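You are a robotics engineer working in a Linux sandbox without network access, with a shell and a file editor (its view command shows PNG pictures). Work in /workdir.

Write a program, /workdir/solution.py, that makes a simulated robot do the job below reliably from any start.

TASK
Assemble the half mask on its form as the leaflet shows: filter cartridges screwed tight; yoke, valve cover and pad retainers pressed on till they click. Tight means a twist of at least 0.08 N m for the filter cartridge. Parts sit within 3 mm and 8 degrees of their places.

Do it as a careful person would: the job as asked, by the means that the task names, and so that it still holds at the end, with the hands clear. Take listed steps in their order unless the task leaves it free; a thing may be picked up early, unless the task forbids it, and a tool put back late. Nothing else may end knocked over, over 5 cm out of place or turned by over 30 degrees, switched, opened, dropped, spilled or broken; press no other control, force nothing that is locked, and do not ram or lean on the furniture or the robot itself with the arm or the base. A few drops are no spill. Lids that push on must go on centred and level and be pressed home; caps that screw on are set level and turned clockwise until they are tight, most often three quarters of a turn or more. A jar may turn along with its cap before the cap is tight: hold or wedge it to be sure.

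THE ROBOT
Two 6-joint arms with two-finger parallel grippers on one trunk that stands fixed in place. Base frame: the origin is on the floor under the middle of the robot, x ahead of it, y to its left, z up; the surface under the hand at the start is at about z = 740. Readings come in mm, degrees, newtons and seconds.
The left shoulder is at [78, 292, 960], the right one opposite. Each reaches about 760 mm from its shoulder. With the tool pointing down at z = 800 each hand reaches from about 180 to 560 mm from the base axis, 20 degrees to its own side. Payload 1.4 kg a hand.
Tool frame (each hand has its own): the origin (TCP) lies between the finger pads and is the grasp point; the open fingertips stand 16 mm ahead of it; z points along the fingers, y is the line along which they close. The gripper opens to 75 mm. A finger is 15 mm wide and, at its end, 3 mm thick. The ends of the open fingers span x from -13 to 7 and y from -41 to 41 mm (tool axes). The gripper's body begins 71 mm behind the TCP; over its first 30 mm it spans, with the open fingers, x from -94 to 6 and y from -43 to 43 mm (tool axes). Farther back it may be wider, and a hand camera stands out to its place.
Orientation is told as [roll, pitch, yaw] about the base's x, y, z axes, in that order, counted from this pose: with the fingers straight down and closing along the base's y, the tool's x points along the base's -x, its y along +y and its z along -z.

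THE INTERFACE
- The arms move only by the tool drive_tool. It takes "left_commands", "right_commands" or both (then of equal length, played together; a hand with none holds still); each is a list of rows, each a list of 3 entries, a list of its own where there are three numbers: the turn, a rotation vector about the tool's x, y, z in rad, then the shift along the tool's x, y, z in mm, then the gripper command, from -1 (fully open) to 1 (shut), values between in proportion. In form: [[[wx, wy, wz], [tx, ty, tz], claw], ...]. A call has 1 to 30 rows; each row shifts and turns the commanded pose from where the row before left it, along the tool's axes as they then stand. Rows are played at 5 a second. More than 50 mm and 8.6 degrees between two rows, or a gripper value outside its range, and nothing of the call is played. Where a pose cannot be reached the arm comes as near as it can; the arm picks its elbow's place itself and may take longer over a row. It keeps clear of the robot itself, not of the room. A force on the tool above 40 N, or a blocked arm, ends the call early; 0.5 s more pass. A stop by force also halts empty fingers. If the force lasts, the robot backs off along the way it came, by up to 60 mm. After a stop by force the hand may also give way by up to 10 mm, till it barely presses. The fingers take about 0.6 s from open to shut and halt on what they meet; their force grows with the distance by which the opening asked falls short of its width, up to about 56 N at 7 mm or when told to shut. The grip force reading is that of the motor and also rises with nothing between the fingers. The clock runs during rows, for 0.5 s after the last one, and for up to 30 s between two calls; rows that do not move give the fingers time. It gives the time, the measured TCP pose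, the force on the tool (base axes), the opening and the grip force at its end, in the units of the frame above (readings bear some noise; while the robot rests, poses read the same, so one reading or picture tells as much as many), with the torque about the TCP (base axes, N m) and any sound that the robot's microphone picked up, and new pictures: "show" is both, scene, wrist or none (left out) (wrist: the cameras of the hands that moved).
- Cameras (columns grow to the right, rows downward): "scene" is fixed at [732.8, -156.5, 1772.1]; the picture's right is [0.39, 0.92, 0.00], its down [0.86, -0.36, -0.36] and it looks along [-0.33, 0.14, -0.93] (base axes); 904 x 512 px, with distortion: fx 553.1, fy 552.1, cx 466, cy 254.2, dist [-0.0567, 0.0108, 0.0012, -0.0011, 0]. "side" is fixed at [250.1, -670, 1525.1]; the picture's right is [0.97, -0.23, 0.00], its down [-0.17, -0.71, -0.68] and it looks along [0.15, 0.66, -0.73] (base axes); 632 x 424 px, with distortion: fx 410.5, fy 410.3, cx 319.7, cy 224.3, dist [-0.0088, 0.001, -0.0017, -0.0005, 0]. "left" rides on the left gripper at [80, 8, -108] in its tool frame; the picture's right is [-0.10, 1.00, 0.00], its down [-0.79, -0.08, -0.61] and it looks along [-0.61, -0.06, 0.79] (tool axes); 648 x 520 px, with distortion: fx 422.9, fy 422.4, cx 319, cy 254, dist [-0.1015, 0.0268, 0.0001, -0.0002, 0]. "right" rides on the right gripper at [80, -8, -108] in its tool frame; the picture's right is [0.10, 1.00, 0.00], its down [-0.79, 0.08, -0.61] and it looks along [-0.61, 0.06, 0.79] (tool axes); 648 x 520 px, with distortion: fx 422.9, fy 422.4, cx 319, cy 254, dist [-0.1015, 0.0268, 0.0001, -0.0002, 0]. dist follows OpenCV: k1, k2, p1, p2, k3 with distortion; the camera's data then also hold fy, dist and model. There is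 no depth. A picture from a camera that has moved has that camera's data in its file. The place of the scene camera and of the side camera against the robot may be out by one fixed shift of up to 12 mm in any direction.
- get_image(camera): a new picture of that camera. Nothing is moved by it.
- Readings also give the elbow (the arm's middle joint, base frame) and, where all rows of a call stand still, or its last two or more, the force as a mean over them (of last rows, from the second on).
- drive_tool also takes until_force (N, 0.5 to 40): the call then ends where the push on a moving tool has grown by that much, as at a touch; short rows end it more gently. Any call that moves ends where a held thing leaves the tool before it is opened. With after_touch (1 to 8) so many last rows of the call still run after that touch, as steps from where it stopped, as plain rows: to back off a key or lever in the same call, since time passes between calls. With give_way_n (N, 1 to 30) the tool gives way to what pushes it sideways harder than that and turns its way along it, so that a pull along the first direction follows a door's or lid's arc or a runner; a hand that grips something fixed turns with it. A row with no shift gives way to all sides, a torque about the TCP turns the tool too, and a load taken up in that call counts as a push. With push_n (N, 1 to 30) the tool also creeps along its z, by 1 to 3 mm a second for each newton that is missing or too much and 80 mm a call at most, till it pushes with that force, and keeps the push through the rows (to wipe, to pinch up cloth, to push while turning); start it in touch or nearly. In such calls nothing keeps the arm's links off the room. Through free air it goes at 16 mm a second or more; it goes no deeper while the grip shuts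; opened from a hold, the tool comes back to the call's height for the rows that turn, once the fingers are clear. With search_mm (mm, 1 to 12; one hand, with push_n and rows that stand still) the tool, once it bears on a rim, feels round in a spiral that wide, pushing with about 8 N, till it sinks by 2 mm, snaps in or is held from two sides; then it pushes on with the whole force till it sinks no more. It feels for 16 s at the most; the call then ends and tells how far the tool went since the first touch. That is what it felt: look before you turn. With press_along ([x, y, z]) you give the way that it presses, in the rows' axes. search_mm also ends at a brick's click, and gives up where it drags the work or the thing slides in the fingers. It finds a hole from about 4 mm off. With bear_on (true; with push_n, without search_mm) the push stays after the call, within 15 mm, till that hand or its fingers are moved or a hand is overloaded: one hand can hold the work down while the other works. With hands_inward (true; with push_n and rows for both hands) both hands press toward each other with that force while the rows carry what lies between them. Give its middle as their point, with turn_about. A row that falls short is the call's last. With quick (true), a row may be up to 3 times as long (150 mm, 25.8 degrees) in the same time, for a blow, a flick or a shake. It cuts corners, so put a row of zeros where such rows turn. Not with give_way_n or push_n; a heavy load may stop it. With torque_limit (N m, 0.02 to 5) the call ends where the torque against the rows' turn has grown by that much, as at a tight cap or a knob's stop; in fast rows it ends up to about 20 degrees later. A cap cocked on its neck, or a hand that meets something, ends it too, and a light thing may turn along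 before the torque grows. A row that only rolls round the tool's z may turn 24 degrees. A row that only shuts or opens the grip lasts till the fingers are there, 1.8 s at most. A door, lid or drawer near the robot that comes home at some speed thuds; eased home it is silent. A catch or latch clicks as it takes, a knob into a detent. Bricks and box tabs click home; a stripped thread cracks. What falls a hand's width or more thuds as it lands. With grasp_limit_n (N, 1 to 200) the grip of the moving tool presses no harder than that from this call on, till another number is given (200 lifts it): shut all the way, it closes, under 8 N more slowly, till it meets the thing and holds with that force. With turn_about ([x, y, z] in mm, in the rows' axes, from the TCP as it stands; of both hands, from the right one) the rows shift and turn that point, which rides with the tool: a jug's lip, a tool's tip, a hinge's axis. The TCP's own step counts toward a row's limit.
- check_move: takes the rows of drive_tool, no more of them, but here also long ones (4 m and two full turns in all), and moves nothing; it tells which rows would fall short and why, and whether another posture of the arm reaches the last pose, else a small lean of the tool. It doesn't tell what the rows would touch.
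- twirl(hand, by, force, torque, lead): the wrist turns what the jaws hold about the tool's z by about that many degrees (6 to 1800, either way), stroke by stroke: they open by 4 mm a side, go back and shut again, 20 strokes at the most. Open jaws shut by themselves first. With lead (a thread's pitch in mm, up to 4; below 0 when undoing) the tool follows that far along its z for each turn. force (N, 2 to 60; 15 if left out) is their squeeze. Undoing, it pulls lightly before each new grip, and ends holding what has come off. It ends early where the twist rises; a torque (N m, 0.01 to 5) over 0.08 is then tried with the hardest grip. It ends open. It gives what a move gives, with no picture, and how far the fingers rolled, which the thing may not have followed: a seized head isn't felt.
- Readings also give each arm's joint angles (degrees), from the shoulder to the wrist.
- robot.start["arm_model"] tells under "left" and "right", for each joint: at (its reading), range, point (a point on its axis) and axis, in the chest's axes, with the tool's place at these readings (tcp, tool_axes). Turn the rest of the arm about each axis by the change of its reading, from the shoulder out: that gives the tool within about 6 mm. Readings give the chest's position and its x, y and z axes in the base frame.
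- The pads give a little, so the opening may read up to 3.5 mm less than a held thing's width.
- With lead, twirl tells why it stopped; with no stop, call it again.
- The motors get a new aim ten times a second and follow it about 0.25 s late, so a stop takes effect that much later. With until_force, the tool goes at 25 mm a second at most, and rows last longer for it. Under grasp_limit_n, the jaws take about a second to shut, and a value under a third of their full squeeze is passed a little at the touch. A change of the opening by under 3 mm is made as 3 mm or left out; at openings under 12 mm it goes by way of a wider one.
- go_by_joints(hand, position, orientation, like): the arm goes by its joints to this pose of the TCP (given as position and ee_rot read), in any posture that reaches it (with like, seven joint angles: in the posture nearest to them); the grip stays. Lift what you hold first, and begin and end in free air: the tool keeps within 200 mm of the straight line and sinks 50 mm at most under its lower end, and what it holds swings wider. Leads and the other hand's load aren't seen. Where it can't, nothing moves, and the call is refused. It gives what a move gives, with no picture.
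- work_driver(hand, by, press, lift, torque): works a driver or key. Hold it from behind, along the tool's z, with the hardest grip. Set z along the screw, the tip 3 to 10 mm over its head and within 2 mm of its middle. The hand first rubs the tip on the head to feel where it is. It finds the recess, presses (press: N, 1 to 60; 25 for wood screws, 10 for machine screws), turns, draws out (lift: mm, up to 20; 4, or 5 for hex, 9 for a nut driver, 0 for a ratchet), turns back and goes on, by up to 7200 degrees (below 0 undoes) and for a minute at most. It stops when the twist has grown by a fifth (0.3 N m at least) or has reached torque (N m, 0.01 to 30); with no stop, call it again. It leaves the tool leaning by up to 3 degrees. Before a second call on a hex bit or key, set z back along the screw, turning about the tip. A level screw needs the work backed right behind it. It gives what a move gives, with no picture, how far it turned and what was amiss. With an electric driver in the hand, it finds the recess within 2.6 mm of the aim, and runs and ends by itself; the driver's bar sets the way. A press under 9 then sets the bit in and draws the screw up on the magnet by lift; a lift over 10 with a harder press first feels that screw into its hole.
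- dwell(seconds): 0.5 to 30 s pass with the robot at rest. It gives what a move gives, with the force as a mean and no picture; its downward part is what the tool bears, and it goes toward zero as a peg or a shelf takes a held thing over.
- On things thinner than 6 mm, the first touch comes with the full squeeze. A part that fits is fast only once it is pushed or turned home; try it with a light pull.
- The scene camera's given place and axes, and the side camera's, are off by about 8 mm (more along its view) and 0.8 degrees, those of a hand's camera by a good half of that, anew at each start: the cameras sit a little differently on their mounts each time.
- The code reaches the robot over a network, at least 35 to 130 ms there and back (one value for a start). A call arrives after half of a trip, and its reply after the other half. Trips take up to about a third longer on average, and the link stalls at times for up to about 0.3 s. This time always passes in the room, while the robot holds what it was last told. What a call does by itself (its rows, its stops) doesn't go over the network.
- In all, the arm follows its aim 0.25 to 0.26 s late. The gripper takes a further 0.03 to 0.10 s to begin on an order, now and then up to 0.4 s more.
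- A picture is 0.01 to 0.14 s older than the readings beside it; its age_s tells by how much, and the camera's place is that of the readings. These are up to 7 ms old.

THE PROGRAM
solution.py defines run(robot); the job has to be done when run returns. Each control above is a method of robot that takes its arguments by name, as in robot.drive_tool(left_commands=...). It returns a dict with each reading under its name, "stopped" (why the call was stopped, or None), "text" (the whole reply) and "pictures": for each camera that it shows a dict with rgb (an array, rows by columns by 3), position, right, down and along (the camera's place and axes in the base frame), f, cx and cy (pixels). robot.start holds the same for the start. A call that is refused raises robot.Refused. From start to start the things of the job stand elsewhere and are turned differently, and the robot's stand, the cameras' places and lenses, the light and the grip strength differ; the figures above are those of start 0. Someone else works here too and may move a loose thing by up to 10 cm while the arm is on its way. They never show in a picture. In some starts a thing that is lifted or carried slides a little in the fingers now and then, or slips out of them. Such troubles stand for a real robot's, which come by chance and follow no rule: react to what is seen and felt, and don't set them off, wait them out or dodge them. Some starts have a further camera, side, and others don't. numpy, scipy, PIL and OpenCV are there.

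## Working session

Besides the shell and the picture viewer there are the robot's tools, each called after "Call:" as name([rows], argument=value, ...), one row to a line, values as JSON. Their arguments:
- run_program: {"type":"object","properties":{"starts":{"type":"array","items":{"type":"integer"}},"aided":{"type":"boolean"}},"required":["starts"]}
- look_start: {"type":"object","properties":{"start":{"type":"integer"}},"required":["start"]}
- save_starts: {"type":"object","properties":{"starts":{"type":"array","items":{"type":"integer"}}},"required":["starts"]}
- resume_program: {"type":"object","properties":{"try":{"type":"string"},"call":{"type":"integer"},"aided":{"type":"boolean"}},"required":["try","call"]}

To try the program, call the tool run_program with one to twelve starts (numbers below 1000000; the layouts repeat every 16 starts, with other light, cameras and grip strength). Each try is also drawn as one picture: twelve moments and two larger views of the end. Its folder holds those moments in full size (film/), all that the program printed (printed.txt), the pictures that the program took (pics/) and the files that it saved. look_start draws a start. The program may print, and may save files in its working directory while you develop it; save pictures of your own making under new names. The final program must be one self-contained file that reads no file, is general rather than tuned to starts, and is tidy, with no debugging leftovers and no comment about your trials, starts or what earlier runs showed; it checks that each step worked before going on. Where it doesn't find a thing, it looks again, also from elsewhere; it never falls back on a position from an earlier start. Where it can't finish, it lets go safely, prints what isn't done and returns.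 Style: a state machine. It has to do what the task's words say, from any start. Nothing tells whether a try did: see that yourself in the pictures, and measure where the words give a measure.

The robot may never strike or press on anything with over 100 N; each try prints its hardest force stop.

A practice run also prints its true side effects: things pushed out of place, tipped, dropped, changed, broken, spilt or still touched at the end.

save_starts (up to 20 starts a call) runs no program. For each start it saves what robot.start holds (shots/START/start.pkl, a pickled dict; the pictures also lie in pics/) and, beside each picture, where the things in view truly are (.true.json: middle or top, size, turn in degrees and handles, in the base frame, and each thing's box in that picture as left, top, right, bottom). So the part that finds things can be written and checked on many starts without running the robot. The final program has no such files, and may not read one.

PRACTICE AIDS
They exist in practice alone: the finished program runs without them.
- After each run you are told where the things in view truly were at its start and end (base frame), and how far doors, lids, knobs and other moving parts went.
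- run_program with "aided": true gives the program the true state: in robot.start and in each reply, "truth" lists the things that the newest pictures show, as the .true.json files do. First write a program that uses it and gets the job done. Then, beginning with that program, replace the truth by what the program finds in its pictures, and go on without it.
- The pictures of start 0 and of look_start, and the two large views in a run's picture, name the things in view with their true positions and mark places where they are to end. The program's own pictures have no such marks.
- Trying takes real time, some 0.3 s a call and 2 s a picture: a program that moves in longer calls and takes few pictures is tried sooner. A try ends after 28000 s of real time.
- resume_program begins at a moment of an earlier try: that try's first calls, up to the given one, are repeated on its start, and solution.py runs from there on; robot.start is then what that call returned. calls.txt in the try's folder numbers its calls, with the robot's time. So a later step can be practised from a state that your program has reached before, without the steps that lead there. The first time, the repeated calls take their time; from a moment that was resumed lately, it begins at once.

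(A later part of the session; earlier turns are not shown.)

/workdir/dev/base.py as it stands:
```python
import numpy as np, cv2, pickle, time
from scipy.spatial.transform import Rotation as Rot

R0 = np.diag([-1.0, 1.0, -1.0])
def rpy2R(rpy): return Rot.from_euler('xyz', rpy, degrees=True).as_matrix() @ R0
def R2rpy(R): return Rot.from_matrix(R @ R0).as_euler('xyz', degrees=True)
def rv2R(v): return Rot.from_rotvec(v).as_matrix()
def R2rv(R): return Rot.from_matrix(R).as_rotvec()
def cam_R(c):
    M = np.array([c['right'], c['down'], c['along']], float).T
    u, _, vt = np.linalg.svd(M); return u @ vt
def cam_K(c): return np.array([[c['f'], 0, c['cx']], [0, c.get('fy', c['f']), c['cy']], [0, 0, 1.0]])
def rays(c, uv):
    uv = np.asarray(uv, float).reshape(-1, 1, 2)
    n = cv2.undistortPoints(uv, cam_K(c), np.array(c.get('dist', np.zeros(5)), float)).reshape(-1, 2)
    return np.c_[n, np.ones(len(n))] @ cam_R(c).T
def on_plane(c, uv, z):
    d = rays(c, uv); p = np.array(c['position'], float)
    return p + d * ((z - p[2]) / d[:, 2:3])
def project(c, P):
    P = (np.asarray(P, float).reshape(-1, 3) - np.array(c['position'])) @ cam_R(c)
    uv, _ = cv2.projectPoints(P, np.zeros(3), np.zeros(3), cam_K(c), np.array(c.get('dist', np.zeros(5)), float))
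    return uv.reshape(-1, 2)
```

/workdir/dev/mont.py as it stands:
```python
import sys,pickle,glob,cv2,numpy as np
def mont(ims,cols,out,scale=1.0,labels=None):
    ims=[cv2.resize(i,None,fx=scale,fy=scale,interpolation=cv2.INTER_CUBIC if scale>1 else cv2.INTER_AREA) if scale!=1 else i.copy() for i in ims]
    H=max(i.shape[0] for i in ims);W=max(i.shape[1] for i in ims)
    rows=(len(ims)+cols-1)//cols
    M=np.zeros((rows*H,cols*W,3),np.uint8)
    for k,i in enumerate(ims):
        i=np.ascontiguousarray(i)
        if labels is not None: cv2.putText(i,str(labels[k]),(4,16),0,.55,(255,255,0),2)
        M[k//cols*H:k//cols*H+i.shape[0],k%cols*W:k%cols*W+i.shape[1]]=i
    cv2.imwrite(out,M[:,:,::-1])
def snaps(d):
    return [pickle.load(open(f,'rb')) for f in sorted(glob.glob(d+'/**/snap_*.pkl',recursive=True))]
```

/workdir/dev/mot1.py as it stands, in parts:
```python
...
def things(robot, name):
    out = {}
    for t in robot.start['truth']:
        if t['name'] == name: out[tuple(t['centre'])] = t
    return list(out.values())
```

View /workdir/tmp/m0.png

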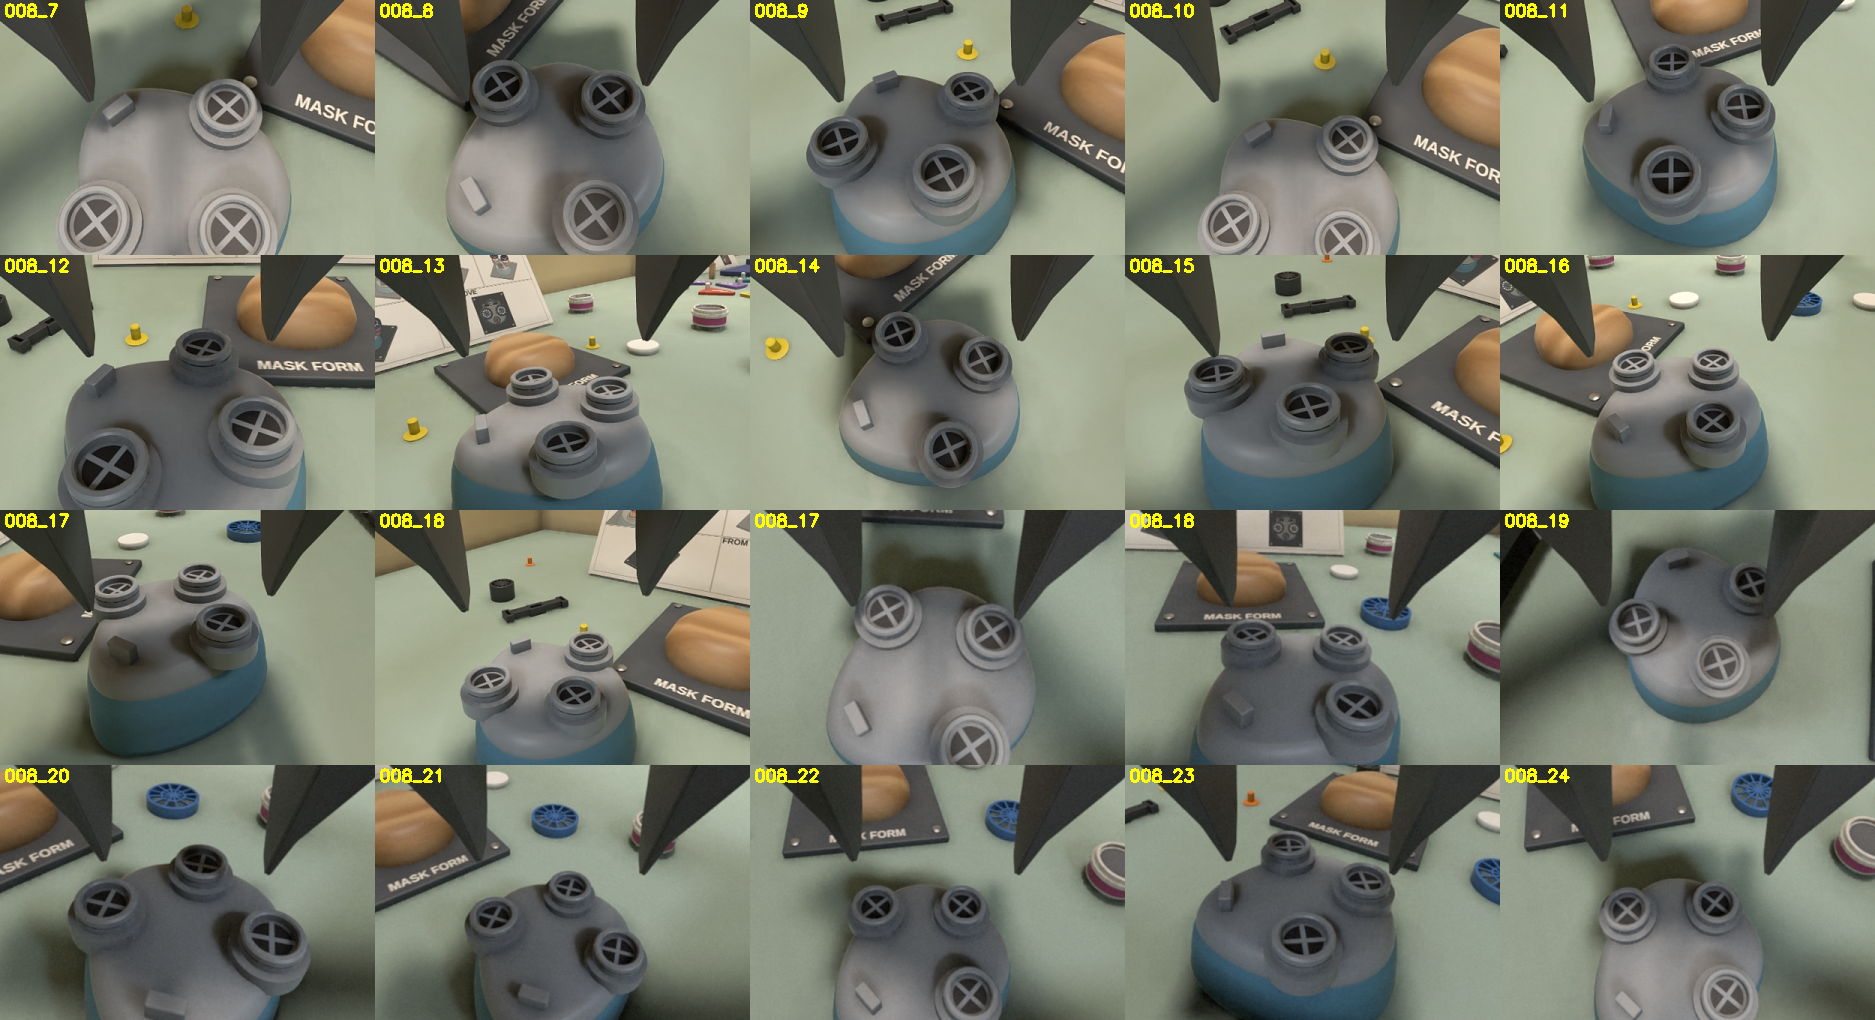

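```bash
cd /workdir/dev; python3 -c "
from base import *
from mont import *
S=snaps('../runs/008_start14'); S7=snaps('../runs/008_start7')
def rect(s,c0,yaw,z,half=100,sc=4):
    c=s['pictures'][s['cam']]
    g=(np.arange(2*half*sc)/sc-half); X,Y=np.meshgrid(-g,-g,indexing='ij')
    a=np.radians(yaw); P=np.c_[c0[0]+np.cos(a)*X.ravel()-np.sin(a)*Y.ravel(),c0[1]+np.sin(a)*X.ravel()+np.cos(a)*Y.ravel(),np.full(X.size,z)]
    Pc=(P-c['position'])@cam_R(c); x=Pc[:,:2]/Pc[:,2:]; r2=(x**2).sum(1,keepdims=True); x=x*(1-.1015*r2+.0268*r2*r2)
    uv=(x*[c['f'],c['fy']]+[c['cx'],c['cy']]).reshape(X.shape+(2,)).astype(np.float32)
    im=cv2.remap(c['rgb'],uv[...,0],uv[...,1],cv2.INTER_CUBIC)
    im=(255*(im/255.)**.7).astype(np.uint8)
    for k in range(-half,half,20):
        im[(k+half)*sc,::4]=(255,0,0); im[::4,(k+half)*sc]=(255,0,0)
    return im
mont([rect(S[14],(381,169),68,812,80,4),rect(S[11],(381,169),68,812,80,4),rect([s for s in S7 if s['tag']=='form'][0],(526,-191),0,755,106,3)],3,'../tmp/m0.png')
F=[(n,s) for n,s in enumerate(S7) if s['tag']=='form']+[(n,s) for n,s in enumerate(S) if s['tag']=='form'][:3]
mont([s['pictures'][s['cam']]['rgb'][::-1,::-1][160:,60:600] for n,s in F],5,'../tmp/m1.png',.7,[n for n,s in F])
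"
```

```text
(no output)
```

View /workdir/tmp/m0.png

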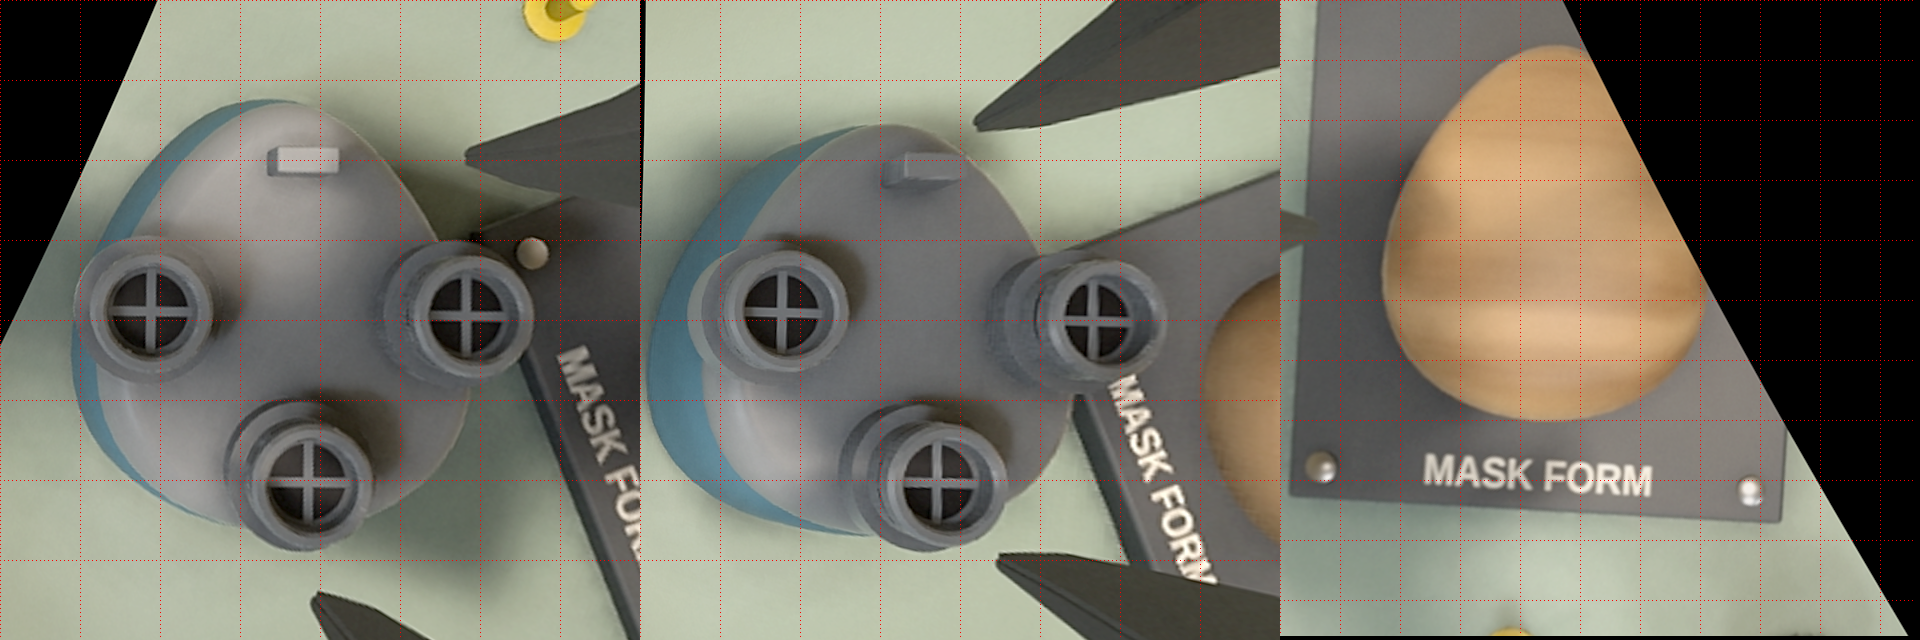

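View /workdir/tmp/m1.png

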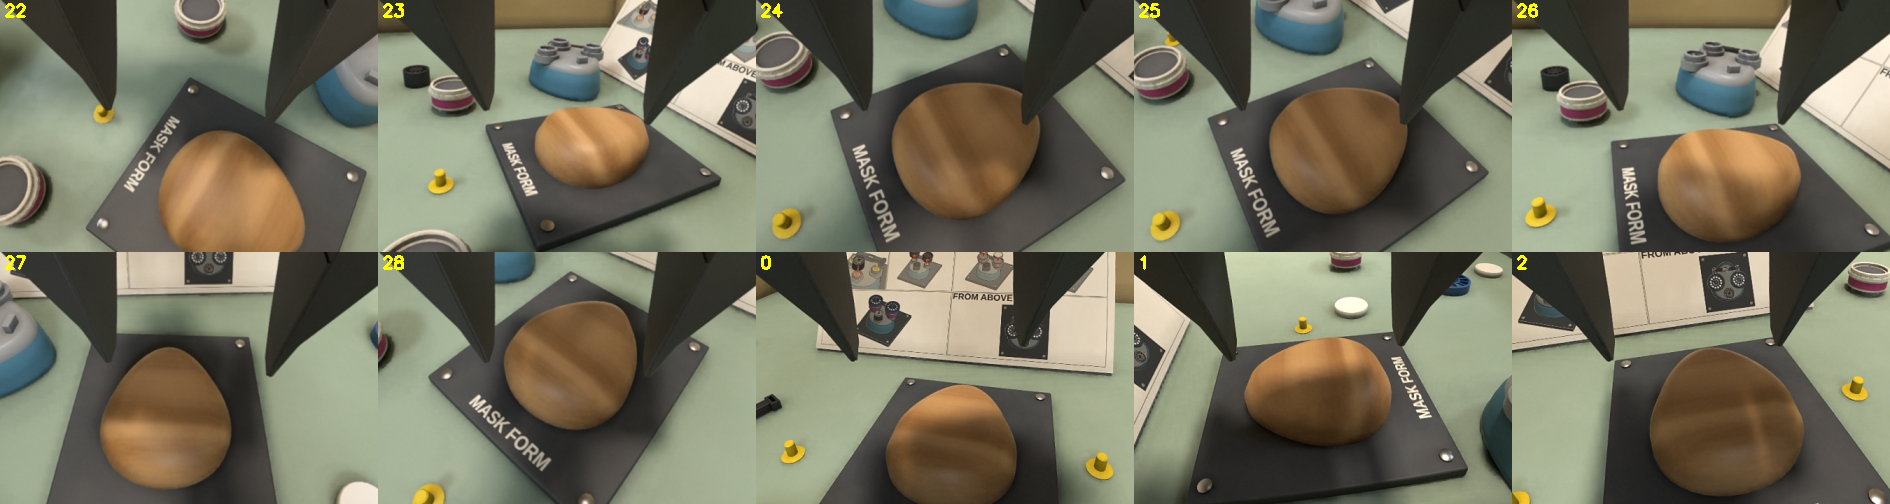

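```bash
mkdir -p /workdir/dev/src; cd /workdir/dev/src; cat > s10_math.py <<'EOF'
import itertools

import cv2
import numpy as np
from scipy import ndimage
from scipy.spatial.transform import Rotation

# ---------------------------------------------------------------- rigid poses (4 x 4, mm)

X, Y, Z = np.eye(3)
DOWN = np.diag([-1.0, 1.0, -1.0])
DEG = np.pi / 180


def unit(v):
    return v / (np.linalg.norm(v, axis=-1, keepdims=True) + 1e-12)


def rot(vector):
    return cv2.Rodrigues(np.array(vector, float))[0]


def rotvec(matrix):
    return Rotation.from_matrix(matrix[:3, :3]).as_rotvec()


def pose(at=(0, 0, 0), turn=np.eye(3)):
    T = np.eye(4)
    T[:3, :3], T[:3, 3] = turn, at
    return T


def upright(at, yaw=0.0):
    return pose(at, rot(Z * yaw * DEG))


def inv(T):
    return pose(-T[:3, :3].T @ T[:3, 3], T[:3, :3].T)


def apply(T, points):
    return np.asarray(points, float) @ T[:3, :3].T + T[:3, 3]


def moved(T, shift):
    return pose(T[:3, 3] + shift, T[:3, :3])


def turned(T, vector, about):
    R = rot(vector)
    return pose(about + R @ (T[:3, 3] - about), R @ T[:3, :3])


def yaw_of(T):
    return np.arctan2(T[1, 0] - T[0, 1], T[0, 0] + T[1, 1]) / DEG


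def lean_of(T):
    return np.arccos(np.clip(T[2, 2], -1, 1)) / DEG


def wrap(angle, period=360.0):
    return (angle + period / 2) % period - period / 2


def skew(v):
    return np.array([[0, -v[2], v[1]], [v[2], 0, -v[0]], [-v[1], v[0], 0]])


def nearest_rotation(matrix):
    u, _, vt = np.linalg.svd(matrix)
    return u @ vt


def swing(a, b):
    """Rotation vector of the shortest turn from direction a to direction b."""
    axis = np.cross(a, b)
    return unit(axis) * np.arctan2(np.linalg.norm(axis), a @ b)

EOF
cat > s20_shape.py <<'EOF'

# ---------------------------------------------------------------- edge models

# How the colour changes on leaving a material across its outline (weights on R, G, B).
HUES = {
    "any": (0, 0, 0),
    "dark": (0.33, 0.33, 0.33),
    "light": (-0.33, -0.33, -0.33),
    "yellow": (-0.4, -0.3, 0.9),
    "orange": (-0.9, 0.3, 0.5),
    "blue": (1.1, 0.0, -0.9),
    "teal": (1.3, -0.3, -0.9),
    "magenta": (-0.5, 1.1, -0.3),
    "wood": (-0.9, 0.1, 0.7),
    "grey": (-1.0, 2.0, -1.0),
}
HUE_NAMES = list(HUES)
HUE_WEIGHTS = np.array(list(HUES.values()), np.float32)


class Shape:
    """A rigid body as sharp edges, curved surfaces (for outlines) and solids (for hiding)."""

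    def __init__(self):
        self.edges, self.surfaces, self.solids = [], [], []

    def edge(self, points, tangents, face_a, face_b, hue, out=None, weight=1.0, tag=""):
        """An edge between two faces; with `out` its hue holds even where both faces show."""
        painted = out is not None
        columns = [points, tangents, face_a, face_b, out if painted else np.add(face_a, face_b)]
        columns = [np.broadcast_to(np.asarray(c, float), np.shape(points)) for c in columns]
        self.edges.append((np.stack(columns, 1), HUE_NAMES.index(hue), painted, weight, tag))

    def ring(self, radius, z, face_a, face_b, hue, at=(0, 0), out=None, weight=1.0, tag=""):
        """A level circle; its faces and `out` are given as (radial, upward) directions."""
        angle = np.linspace(0, 2 * np.pi, max(12, int(radius * 3.2)), endpoint=False)
        radial = np.c_[np.cos(angle), np.sin(angle), 0 * angle]
        a, b, out = [d and unit(radial * d[0] + Z * d[1]) for d in (face_a, face_b, out)]
        self.edge(radial * radius + (*at, z), np.cross(Z, radial), a, b, hue, out, weight, tag)

    def line(self, start, end, face_a, face_b, hue, out=None, weight=1.0, tag="", step=1.8):
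        start, end = np.array(start, float), np.array(end, float)
        n = max(2, int(np.linalg.norm(end - start) / step))
        points = start + (end - start) * (np.arange(n)[:, None] + 0.75) / (n + 0.5)
        self.edge(points, unit(end - start), face_a, face_b, hue, out, weight, tag)

    def surface(self, grid, hue, weight=1.0, tag=""):
        """A smooth surface as closed rings, from the bottom up, each anticlockwise."""
        around = np.roll(grid, -1, 1) - np.roll(grid, 1, 1)
        normals = unit(np.cross(around, np.gradient(grid, axis=0)))
        self.surfaces.append((grid, normals, HUE_NAMES.index(hue), weight, tag))

    def wall(self, radius, z0, z1, hue, at=(0, 0), weight=1.0, tag=""):
        angle = np.linspace(0, 2 * np.pi, 72, endpoint=False)
        heights = np.linspace(z0 + 0.6, z1 - 0.6, max(2, int((z1 - z0) / 1.6)))
        x, y = at[0] + radius * np.cos(angle), at[1] + radius * np.sin(angle)
        self.surface(np.array([np.c_[x, y, 0 * x + z] for z in heights]), hue, weight, tag)

    def tube(self, outer, z0, z1, at=(0, 0), inner=0.0):
        def inside(p):
            r = np.hypot(p[..., 0] - at[0], p[..., 1] - at[1])
            return (r < outer - 0.25) & (r >= inner + 0.25 * (inner > 0)) & (p[..., 2] > z0 + 0.25) & (p[..., 2] < z1 - 0.25)
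        self.solids.append(inside)

    def block(self, low, high):
        low, high = np.add(low, 0.25), np.add(high, -0.25)
        self.solids.append(lambda p: ((p > low) & (p < high)).all(-1))

    def box(self, low, high, hue, weight=1.0, tag="", step=1.8, solid=True):
        ends = np.array([low, high], float)
        for k in range(3):
            i, j = (k + 1) % 3, (k + 2) % 3
            for a, b in itertools.product((0, 1), repeat=2):
                line = ends.copy()
                line[:, i], line[:, j] = ends[a, i], ends[b, j]
                faces = np.eye(3)[i] * (2 * a - 1), np.eye(3)[j] * (2 * b - 1)
                self.line(*line, *faces, hue, weight=weight, tag=f"{tag}{k}{a}{b}", step=step)
        if solid:
            self.block(low, high)

    def add(self, other, T=np.eye(4), edges=True):
        """Take in another shape that stands at T; without `edges` it only hides things."""
        back, R = inv(T), T[:3, :3]
        self.solids += [lambda p, f=f: f(apply(back, p)) for f in other.solids]
        if edges:
            for data, *rest in other.edges:
                data = data @ R.T
                data[:, 0] += T[:3, 3]
                self.edges.append((data, *rest))
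            self.surfaces += [(apply(T, grid), normals @ R.T, *rest) for grid, normals, *rest in other.surfaces]
        return self

    def hides(self, points, eye, reach=np.geomspace(0.7, 130, 44)):
        """Which of the points this shape hides from the eye."""
        samples = points[:, None] + unit(eye - points)[:, None] * reach[:, None]
        hidden = np.zeros(len(points), bool)
        for inside in self.solids:
            hidden[~hidden] = inside(samples[~hidden]).any(1)
        return hidden

    def seen_from(self, eye):
        """Visible edge points: places, outward normals across the view, hues, weights, tags."""
        found = []
        for data, hue, painted, weight, tag in self.edges:
            point, tangent, face_a, face_b, out = data.transpose(1, 0, 2)
            view = unit(eye - point)
            a, b = (face_a * view).sum(1), (face_b * view).sum(1)
            normal = np.cross(tangent, view)
            keep = (np.maximum(a, b) > 0.03) & (np.linalg.norm(normal, axis=1) > 0.15)
            normal = unit(normal) * np.sign((normal * out).sum(1))[:, None]
            outline = painted | (np.minimum(a, b) < 0)
            weights = weight * np.where(outline, 1.0, 0.5 * (np.minimum(a, b) > 0.15))
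            keep &= weights > 0
            found.append((point[keep], normal[keep], (hue * outline)[keep], weights[keep], np.full(keep.sum(), tag)))
        for grid, normals, hue, weight, tag in self.surfaces:
            facing = (normals * (eye - grid)).sum(-1)
            for axis in (0, 1):
                after = np.roll(facing, -1, axis)
                crossing = facing * after < 0
                if axis == 0:
                    crossing[-1] = False
                share = (facing[crossing] / (facing - after)[crossing])[:, None]
                point, normal = [v[crossing] * (1 - share) + np.roll(v, -1, axis)[crossing] * share for v in (grid, normals)]
                n = len(point)
                found.append((point, unit(normal), np.full(n, hue), np.full(n, weight), np.full(n, tag)))
        columns = [np.concatenate(c) for c in zip(*found)]
        shown = ~self.hides(columns[0], eye)
        return [c[shown] for c in columns]

EOF
cat > s30_fit.py <<'EOF'

# ---------------------------------------------------------------- pictures and model fitting

class Picture:
    """One picture with its camera; `pose` is the camera's given place in the base frame."""

    def __init__(self, data):
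        self.rgb = cv2.GaussianBlur(data["rgb"].astype(np.float32), (0, 0), 0.6)
        self.focal = np.array([data["f"], data.get("fy", data["f"])], float)
        self.centre = np.array([data["cx"], data["cy"]], float)
        self.dist = np.array(data.get("dist", np.zeros(5)), float)
        self.pose = pose(data["position"], nearest_rotation(np.array([data["right"], data["down"], data["along"]], float).T))
        self.size = np.array(self.rgb.shape[1::-1])
        self.blocked = np.zeros(self.rgb.shape[:2], np.uint8)

    def project(self, points):
        """Pixels of points in the camera's frame."""
        k1, k2, p1, p2, k3 = self.dist
        x, y = (np.clip(points[..., i] / np.maximum(points[..., 2], 1.0), -3, 3) for i in (0, 1))
        r2 = x * x + y * y
        bend = np.minimum(r2, 1.5)
        radial = 1 + bend * (k1 + bend * (k2 + bend * k3))
        u = x * radial + 2 * p1 * x * y + p2 * (r2 + 2 * x * x)
        v = y * radial + 2 * p2 * x * y + p1 * (r2 + 2 * y * y)
        return np.stack([u, v], -1) * self.focal + self.centre

    def rays(self, pixels):
        matrix = np.array([[self.focal[0], 0, self.centre[0]], [0, self.focal[1], self.centre[1]], [0, 0, 1]])
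        flat = cv2.undistortPoints(np.array(pixels, float).reshape(-1, 1, 2), matrix, self.dist)[:, 0]
        return np.c_[flat, np.ones(len(flat))]

    def sample(self, pixels, image=None):
        pixels = pixels.astype(np.float32)
        return cv2.remap(self.rgb if image is None else image, pixels[..., 0], pixels[..., 1],
                         cv2.INTER_LINEAR, borderMode=cv2.BORDER_REPLICATE)

    def free(self, pixels):
        """Which pixels lie in the picture and are not covered by the hand."""
        inside = ((pixels > 3) & (pixels < self.size - 4)).all(-1)
        u, v = np.moveaxis(np.clip(pixels, 0, self.size - 1).astype(int), -1, 0)
        return inside & (self.blocked[v, u] == 0)


class Outline:
    """The edge points of a shape at pose T (camera frame) that a picture should show."""

    def __init__(self, picture, shape, T, hiders=(), most=900, masked=True):
        points, normals, hues, weights, tags = shape.seen_from(inv(T)[:3, 3])
        seen = apply(T, points)
        pixels = picture.project(seen)
        keep = (seen[:, 2] > 20) & (picture.free(pixels) | (not masked))
        for other, place in hiders:
            back = inv(place)
            keep[keep] = ~other.hides(apply(back, seen[keep]), back[:3, 3], np.arange(1.0, 150, 2.0))
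        keep = np.flatnonzero(keep)
        keep = keep[np.linspace(0, len(keep) - 1, min(most, len(keep))).astype(int)]
        self.points, self.pixels, self.hues, self.weights, self.tags = (v[keep] for v in (points, pixels, hues, weights, tags))
        seen, normals = seen[keep], normals[keep] @ T[:3, :3].T
        along = unit(picture.project(seen + 0.1 * unit(np.cross(normals, seen))) - self.pixels)
        across = along[:, ::-1] * (1, -1)
        self.across = across * np.sign((across * (picture.project(seen + 0.1 * normals) - self.pixels)).sum(1))[:, None]
        self.along = along


def contrast(slope, level, hues):
    """Edge strength (about 0 to 1) from colour slopes across an edge and the local brightness."""
    weights = HUE_WEIGHTS[hues].reshape((len(hues),) + (1,) * (slope.ndim - 2) + (3,))
    plain = 0.5 * np.sqrt((slope ** 2).mean(-1))
    strength = np.where(weights.any(-1), (slope * weights).sum(-1), plain)
    return strength, np.clip(np.tanh(strength / (0.06 * (level + 25))), 0, 1)


def edge_candidates(picture, outline, reach, count=4):
    """For each outline point the best few edges across it: offsets (px) and strengths."""
    steps = np.arange(-reach - 1, reach + 1.01, 0.5)
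    line = outline.pixels[:, None] + outline.across[:, None] * steps[:, None]
    colour = sum(picture.sample(line + outline.along[:, None] * t) for t in (-1.3, 0, 1.3)) / 3
    level = ndimage.uniform_filter1d(colour.mean(-1), 9, axis=1)[:, 1:-1]
    raw, strength = contrast(colour[:, 2:] - colour[:, :-2], level, outline.hues)
    before, here, after = raw[:, :-2], raw[:, 1:-1], raw[:, 2:]
    strength = strength[:, 1:-1] * ((here > before) & (here >= after))
    offsets = steps[2:-2] + 0.25 * (after - before) / np.maximum(2 * here - before - after, 1e-3) * (strength > 0)
    best = np.argsort(-strength * np.exp(-0.5 * (offsets / reach) ** 2), axis=1)[:, :count]
    return np.take_along_axis(offsets, best, 1), np.take_along_axis(strength, best, 1)


def best_shift(picture, outline, reach):
    """The picture shift (px) that lays an outline best on the edges, and its score."""
    stride = 2 if reach > 12 else 1
    smooth = cv2.GaussianBlur(picture.rgb, (0, 0), 0.6 * stride)
    slopes = np.dstack([cv2.Sobel(smooth, cv2.CV_32F, *d, scale=1 / 8) for d in ((1, 0), (0, 1))] + [smooth.mean(-1)])
    slopes[picture.blocked > 0, :6] = 0
    grid = np.arange(-reach, reach + 1, stride)
    shifts = np.stack(np.meshgrid(grid, grid), -1).reshape(-1, 2)
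    pick = np.linspace(0, len(outline.pixels) - 1, min(260, len(outline.pixels))).astype(int)
    u, v = np.moveaxis(np.clip(np.rint(outline.pixels[pick, None]).astype(int) + shifts, 0, picture.size - 1), -1, 0)
    local, across = slopes[v, u], outline.across[pick, None, :].astype(np.float32)
    slope = local[..., :3] * across[..., :1] + local[..., 3:6] * across[..., 1:]
    sideways = np.abs(local[..., :3] * across[..., 1:] - local[..., 3:6] * across[..., :1]).mean(-1)
    straight = 1 / (1 + (2 * sideways / (np.abs(slope).mean(-1) + 0.5)) ** 2)
    weights = outline.weights[pick] * np.where(outline.hues[pick] > 0, 1.0, 0.5)
    scores = weights @ (contrast(slope, local[..., 6], outline.hues[pick])[1] * straight) / weights.sum()
    scores *= 1 - 0.1 * (shifts ** 2).sum(1) / reach ** 2
    return shifts[scores.argmax()], scores.max()


def spread(T, shift=(0, 0, 0), turn=(0, 0, 0), camera_shift=0.0, camera_turn=0.0):
    """Covariance of a pose T (camera frame): its own play (mm, degrees, own axes) and the camera's."""
    own = np.kron(np.eye(2), T[:3, :3]) * np.r_[np.multiply(turn, np.ones(3)) * DEG, np.multiply(shift, np.ones(3))]
    camera = np.block([[np.eye(3) * camera_turn * DEG, np.zeros((3, 3))],
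                       [-skew(T[:3, 3]) * camera_turn * DEG, np.eye(3) * camera_shift]])
    return own @ own.T + camera @ camera.T + np.diag([1e-8] * 3 + [1e-4] * 3)


def difference(T, T0):
    return np.r_[rotvec(T[:3, :3] @ T0[:3, :3].T), T[:3, 3] - T0[:3, 3]]


def stepped(T, step):
    return pose(T[:3, 3] + step[3:], rot(step[:3]) @ T[:3, :3])


def pixel_jacobian(picture, T, points):
    seen = apply(T, points)
    flat = np.stack([picture.project(seen + 0.05 * e) - picture.project(seen - 0.05 * e) for e in np.eye(3)], -1) * 10
    return np.concatenate([np.cross((seen - T[:3, 3])[:, None], flat), flat], -1)


class Fit:
    """A shape laid on a picture: pose T in the camera's frame, its covariance, and how well it fits."""

    def __init__(self, picture, shape, guess, covariance, search=0, hiders=(), start=None, reaches=(7, 4, 3)):
        self.T, self.covariance, self.score, self.count = guess if start is None else start, covariance, 0.0, 0
        prior = np.linalg.inv(covariance)
        if search:
            outline = Outline(picture, shape, self.T, hiders)
            if len(outline.points) < 12:
                return
            shift, _ = best_shift(picture, outline, search)
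            J = pixel_jacobian(picture, self.T, outline.points).reshape(-1, 6)
            weight = 2.0 / len(outline.points)
            self.T = stepped(self.T, np.linalg.solve(weight * J.T @ J + prior, weight * J.T @ np.tile(shift, len(J) // 2)))
        for reach in reaches:
            outline = Outline(picture, shape, self.T, hiders)
            if len(outline.points) < 12:
                self.score = 0.0
                return
            offsets, strengths = edge_candidates(picture, outline, reach)
            J = (pixel_jacobian(picture, self.T, outline.points) * outline.across[..., None]).sum(1)
            error, step = difference(self.T, guess), np.zeros(6)
            for width in np.geomspace(reach * 0.45, max(0.6, reach * 0.2), 7):
                miss = offsets - (J @ step)[:, None]
                belief = strengths ** 2 * np.exp(-0.5 * (miss / width) ** 2)
                belief /= belief.sum(1, keepdims=True) + 0.06
                weight = outline.weights * belief.sum(1) / (6 * width ** 2)
                pull = outline.weights * (belief * miss).sum(1) / (6 * width ** 2)
                information = (J.T * weight) @ J + prior
                step += np.linalg.solve(information, J.T @ pull - prior @ (error + step))
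            self.T = stepped(self.T, step)
        miss = offsets - (J @ step)[:, None]
        self.hits = (np.minimum(strengths * 2.5, 1) * np.exp(-0.5 * (miss / 0.9) ** 2)).max(1)
        self.outline, self.count = outline, len(self.hits)
        self.score = float(np.average(self.hits, weights=outline.weights))
        self.covariance = np.linalg.inv(information)
        self.surprise = float(np.sqrt((error + step) @ prior @ (error + step)))

EOF
cd ..; cat > shapes_dev.py <<'EOF'
P = dict(
 # facepiece
 px=0., py=39.5, ox=-42., lx=40., ro=15.4, ri=11.6, rb=19., zt=67., ztu=67., zs=62., zb=56., rd=10., lw=7.5, lt=3., lz=64., cw=1.1, rn=14.6, zg=62., ch=.8,
 a=66.5, b=57., k=.2, k2=0., ex=0., s1=.97, z1=30., s1b=.92, zd=54., n1=2.5, n2=2.5,
 # form
 fa=61., fb=51., fk=.2, fk2=0., fx=0., fh=36., fn1=2.5, fn2=2.5, hx=93., hy=82.5, th=8., sx=83., sy=72., sr=5.,
 # valve
 vr=10.5, vt=1.2, vs=4., vh=16., vch=.7,
 # cover
 cr=19., chh=25., cri=16.,
 # cartridge
 kr=26.5, kh=36., kri=23., kd=21.5, kdz=31.5, kb0=12., kb1=23., kz0=10., kg0=25., kg1=30., kgr=28.5, ks=19., kbr=26.7, kch=.8,
 # pad
 pr=22., ph=10., pch=.8,
 # retainer
 rr=29.5, rh=14., rri=27., rch=.4,
 # yoke
 yl=46., yw=10., yh=12., ye=9., ybw=5.2, yb0=2., yb1=10., yfl=11., yfw=6.7, ysl=8., ysw=3.5, yes=1.7, yew=7., yeh=12., ye0=0.,
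)
def egg(a, b, k, k2, n=96):
    t = np.linspace(0, 2 * np.pi, n, endpoint=False)
    return np.c_[a * np.cos(t), b * np.sin(t) * (1 - k * np.cos(t) + k2 * np.cos(2 * t))]
def loft(s, base, scales, heights, x0=0):
    ang = np.arctan2(base[:, 1], base[:, 0]); rad = np.hypot(*base.T)
    def inside(p):
        x = p[..., 0] - x0
        lim = np.interp(np.arctan2(p[..., 1], x), ang, rad, period=2 * np.pi) * np.interp(p[..., 2] + .5, heights, scales, left=0, right=0)
        return np.hypot(x, p[..., 1]) < lim - .6
    s.solids.append(inside)
    return np.array([np.c_[base * k + (x0, 0), np.full(len(base), z)] for k, z in zip(scales, heights)])
def loop(s, ring, hue, below, out, tag, weight=1.):
    t = unit(np.roll(ring, -1, 0) - np.roll(ring, 1, 0)); n = np.cross(t, Z)
    s.edge(ring, t, unit(n + .12 * Z), unit(n + .12 * Z) if below is None else below, hue, out, weight, tag)
def facepiece(p):
    g = type('g', (), p); s = Shape()
    base = egg(g.a, g.b, g.k, g.k2)
    u = np.linspace(0, 1, 14)
    G = loft(s, base, 1 + (g.s1b - 1) * u + (g.s1 - (1 + g.s1b) / 2) * 4 * u * (1 - u), u * g.z1, g.ex)
    s.surface(G, 'teal', tag='skirt')
    loop(s, G[-1], 'teal', None, Z, 'band'); loop(s, G[0], 'teal', None, -Z, 'foot', .5)
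    t = np.linspace(0.02, 1.45, 14)
    G = loft(s, base, g.s1b * np.cos(t) ** (2 / g.n1), g.z1 + (g.zd - g.z1) * np.sin(t) ** (2 / g.n2), g.ex)
    s.surface(G, 'any', weight=.4, tag='dome')
    for at, z, nm in (((g.px, g.py), g.zt, 'i'), ((g.px, -g.py), g.zt, 'i'), ((g.ox, 0), g.ztu, 'o')):
        d = z - g.zt
        s.tube(g.rb, 30, g.zb + d, at); s.tube(g.ro - .4, 40, z - .4, at, g.ri); s.tube(g.ro - .4, 40, g.zs + d, at)
        s.ring(g.rd, g.zs + d, (0, 1), (0, 1), 'dark', at, out=(1, 0), tag='disc' + nm)
        s.ring(g.ri, z, (0, 1), (-1, 0), 'dark', at, out=(1, 0), tag='inner' + nm)
        s.ring(g.ro - g.ch / 2, z - g.ch / 2, (0, 1), (1, 0), 'any', at, tag='outer' + nm)
        s.wall(g.ro, g.zg + d, z - g.ch, 'any', at, tag='neck' + nm)
        s.ring(g.rb, g.zb + d, (0, 1), (1, 0), 'any', at, tag='boss' + nm)
        s.wall(g.rb, 40, g.zb + d, 'any', at, tag='bossw' + nm)
        c = np.array([*at, g.zs + d + .2])
        for a, b in ((X, Y), (Y, X)):
            for i in (-1, 1):
                for j in (-1, 1):
                    s.line(c + a * i * 2.3 + b * j * g.cw, c + a * i * 9 + b * j * g.cw, Z, Z, 'dark', out=-b * j, tag='cross' + nm)
    s.box((g.lx - g.lt, -g.lw, 45), (g.lx + g.lt, g.lw, g.lz), 'any', tag='lug', weight=1.5)
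    return s
def form(p):
    g = type('g', (), p); s = Shape()
    s.box((-g.hx, -g.hy, -g.th), (g.hx, g.hy, 0), 'dark', tag='plate', step=4)
    t = np.linspace(0, 1.45, 18)
    G = loft(s, egg(g.fa, g.fb, g.fk, g.fk2), np.cos(t) ** (2 / g.fn1), g.fh * np.sin(t) ** (2 / g.fn2), g.fx)
    s.surface(G, 'wood', tag='form'); loop(s, G[0], 'wood', None, -Z, 'formfoot')
    for i in (-1, 1):
        for j in (-1, 1): s.ring(g.sr, .5, (0, 1), (0, 1), 'light', (i * g.sx, j * g.sy), out=(1, 0), tag='screw')
    return s
def valve(p, hue='yellow'):
    g = type('g', (), p); s = Shape()
    s.tube(g.vr, 0, g.vt); s.tube(g.vs, 0, g.vh - .3)
    s.ring(g.vr, 0, (1, 0), (0, -1), hue, tag='b'); s.ring(g.vr, g.vt, (1, 0), (0, 1), hue, tag='t')
    s.wall(g.vs, 3, g.vh - g.vch, hue, tag='w'); s.ring(g.vs - .3, g.vh - g.vch / 2, (1, 0), (0, 1), hue, tag='top')
    return s
def can(r, h, ch, hue, tag=''):
    s = Shape(); s.tube(r, 0, h - ch / 2); s.wall(r, 0, h - ch, hue, tag='w')
    s.ring(r, 0, (1, 0), (0, -1), hue, tag='b'); s.ring(r - ch / 2, h - ch / 2, (1, 0), (0, 1), hue, tag='t')
    return s
def cover(p): return can(p['cr'], p['chh'], .6, 'dark')
def pad(p): return can(p['pr'], p['ph'], p['pch'], 'light')
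def retainer(p): return can(p['rr'], p['rh'], p['rch'], 'blue')
def cartridge(p):
    g = type('g', (), p); s = Shape()
    s.tube(g.ks, 0, g.kz0 + 1); s.tube(g.kr, g.kz0, g.kdz); s.tube(g.kr - .3, g.kz0, g.kh - .3, inner=g.kri); s.tube(g.kgr, g.kg0, g.kg1)
    s.ring(g.kd, g.kdz, (0, 1), (0, 1), 'dark', out=(1, 0), tag='disc')
    s.ring(g.kri, g.kh, (0, 1), (-1, 0), 'dark', out=(1, 0), tag='inner')
    s.ring(g.kr - g.kch / 2, g.kh - g.kch / 2, (0, 1), (1, 0), 'light', tag='outer')
    s.ring(g.kbr, g.kb0, (1, 0), (1, 0), 'magenta', out=(0, -1), tag='band0')
    s.ring(g.kbr, g.kb1, (1, 0), (1, 0), 'magenta', out=(0, 1), tag='band1')
    s.wall(g.kbr, g.kb0, g.kb1, 'magenta', tag='bandw')
    s.ring(g.kr, g.kz0, (1, 0), (0, -1), 'any', tag='foot', weight=.5)
    s.ring(g.ks, 0, (1, 0), (0, -1), 'any', tag='socket', weight=.5); s.wall(g.ks, 0, g.kz0, 'any', tag='socketw', weight=.5)
    return s
def yoke(p):
    g = type('g', (), p); s = Shape()
    def frame(low, high, hl, hh, tag):
        s.box(low, high, 'dark', tag=tag, solid=False)
        low, high = np.add(low, .25), np.add(high, -.25); hl_, hh_ = np.add(hl, -.25), np.add(hh, .25)
        s.solids.append(lambda q: ((q > low) & (q < high)).all(-1) & ~((q[..., :2] > hl_) & (q[..., :2] < hh_)).all(-1))
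        c = [(hl[0], hl[1]), (hh[0], hl[1]), (hh[0], hh[1]), (hl[0], hh[1])]
        for a, b in zip(c, c[1:] + c[:1]):
            n = np.cross(Z, unit(np.r_[np.subtract(b, a), 0]))
            s.line((*a, high[2] + .25), (*b, high[2] + .25), Z, n, 'light', out=n, tag=tag + 'h%d' % abs(round(n[0])), weight=.7)
    frame((-g.yfl, -g.yfw, 0), (g.yfl, g.yfw, g.yh), (-g.ysl, -g.ysw), (g.ysl, g.ysw), 'f')
    for i in (-1, 1):
        m = i * (g.yl - g.ye / 2)
        frame((m - g.ye / 2, -g.yw, g.ye0), (m + g.ye / 2, g.yw, g.yeh), (m - g.yes, -g.yew), (m + g.yes, g.yew), 'e%d' % i)
        for j in (-1, 1):
            for z, f in ((g.yb0, -Z), (g.yb1, Z)):
                s.line((i * g.yfl, j * g.ybw, z), (i * (g.yl - g.ye), j * g.ybw, z), j * Y, f, 'dark', tag='bar%d%d' % (j, f[2]))
        a, b = sorted((i * (g.yfl - 1), i * (g.yl - g.ye + 1)))
        s.block((a, -g.ybw, g.yb0), (b, g.ybw, g.yb1))
    return s
EOF
cat > dv.py <<'EOF'
import pickle, glob, json, os, sys, time
from mont import mont, snaps
for f in ('s10_math', 's20_shape', 's30_fit'): exec(compile(open('/workdir/dev/src/%s.py' % f).read(), f, 'exec'))
exec(open('/workdir/dev/shapes_dev.py').read())
np.set_printoptions(suppress=True, precision=2, linewidth=200)
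if os.path.exists('P.json'): P.update(json.load(open('P.json')))
def draw(pic, fits, pad=25, size=None, gamma=.8):
    """fits: list of (outline, hits or None)"""
    uv = np.vstack([o.pixels for o, _ in fits]); lo = np.maximum(uv.min(0) - pad, 0).astype(int); hi = np.minimum(uv.max(0) + pad, pic.size).astype(int)
    sc = (size or 460) / max(hi - lo)
    im = cv2.resize(pic.rgb[lo[1]:hi[1], lo[0]:hi[0]], None, fx=sc, fy=sc, interpolation=cv2.INTER_CUBIC).clip(0, 255)
    im = (255 * (im / max(im.max(), 1)) ** gamma).astype(np.uint8)
    for o, hits in fits:
        for k, q in enumerate((o.pixels - lo + .5) * sc - .5):
            col = (0, 160, 255) if hits is None else (0, 255, 0) if hits[k] > .5 else (255, 0, 0)
            cv2.circle(im, tuple(np.rint(q * 4).astype(int)), 4, col, -1, cv2.LINE_AA, 2)
    return im[::-1, ::-1]
def rough_block(pic):
    im = cv2.GaussianBlur(pic.rgb, (0, 0), 1)
    m = np.zeros(im.shape[:2], np.uint8)
    for poly in ([(225, 175), (235, 520), (0, 520), (0, 380), (195, 185)], [(420, 190), (405, 520), (648, 520), (648, 380), (455, 200)], [(0, 400), (648, 400), (648, 520), (0, 520)]):
        cv2.fillPoly(m, [np.array(poly, np.int32)], 1)
    pic.blocked = m
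FORMS = {0:(566,-20),5:(534,152),7:(526,-191),14:(563,102),15:(547,-22)}
def dataset(name):
    out = []
    for d, st in (('005_start0', 0), ('008_start5', 5), ('008_start14', 14), ('008_start15', 15), ('008_start7', 7)):
        T = {}
        for f in glob.glob('/workdir/shots/%d/pics/*.true.json' % st):
            for t in json.load(open(f))['things']: T[(t['name'], tuple(t['centre']))] = t
        for i, s in enumerate(snaps('/workdir/runs/' + d)):
            tag = {'face': 'mask facepiece', 'yoke': 'strap yoke', 'inlet': 'inlet valve', 'cover': 'valve cover', 'cart': 'filter cartridge', 'pad': 'dust pad', 'retainer': 'pad retainer'}.get(s['tag'], s['tag'])
            if tag != name: continue
            pic = Picture(s['pictures'][s['cam']]); rough_block(pic)
            if name == 'form': W = upright((*FORMS[st], 748))
            else:
                t = min((t for t in T.values() if t['name'] == name), key=lambda t: np.linalg.norm(apply(inv(pic.pose), t['centre'])[:2]))
                W = upright((*t['centre'][:2], 740), t['yaw'] + (90 if 'face' in name else 0))
            out.append(dict(pic=pic, W=W, id='%d_%d' % (st, i), st=st, hand=s['cam'], reading=s['reading']))
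    return out
EOF
cat > t1.py <<'EOF'
from dv import *
D = dataset('mask facepiece'); sh = facepiece(P); ims = []
t0 = time.time()
for d in D[::3][:15]:
    G = inv(d['pic'].pose) @ d['W']
    f = Fit(d['pic'], sh, G, spread(G, 2, (0, 0, 2), 6, 3), search=44, reaches=(10, 7, 4, 3))
    print(d['id'], round(f.score, 2), round(f.surprise, 1), end=' | ')
    ims.append(draw(d['pic'], [(f.outline, f.hits)], size=380))
print(time.time() - t0)
mont(ims, 5, '../tmp/m0.png')
EOF
python3 t1.py
```

```text
0_8 0.38 2.7 | 0_11 0.48 3.0 | 5_9 0.51 2.4 | 5_12 0.67 2.3 | 5_15 0.58 2.9 | 5_18 0.62 1.8 | 14_9 0.54 2.2 | 14_12 0.48 1.6 | 14_15 0.54 2.0 | 14_18 0.57 2.0 | 15_19 0.55 2.2 | 15_22 0.58 2.5 | 15_25 0.57 3.1 | 15_28 0.43 2.4 | 7_2 0.53 0.9 | 3.262336492538452
```

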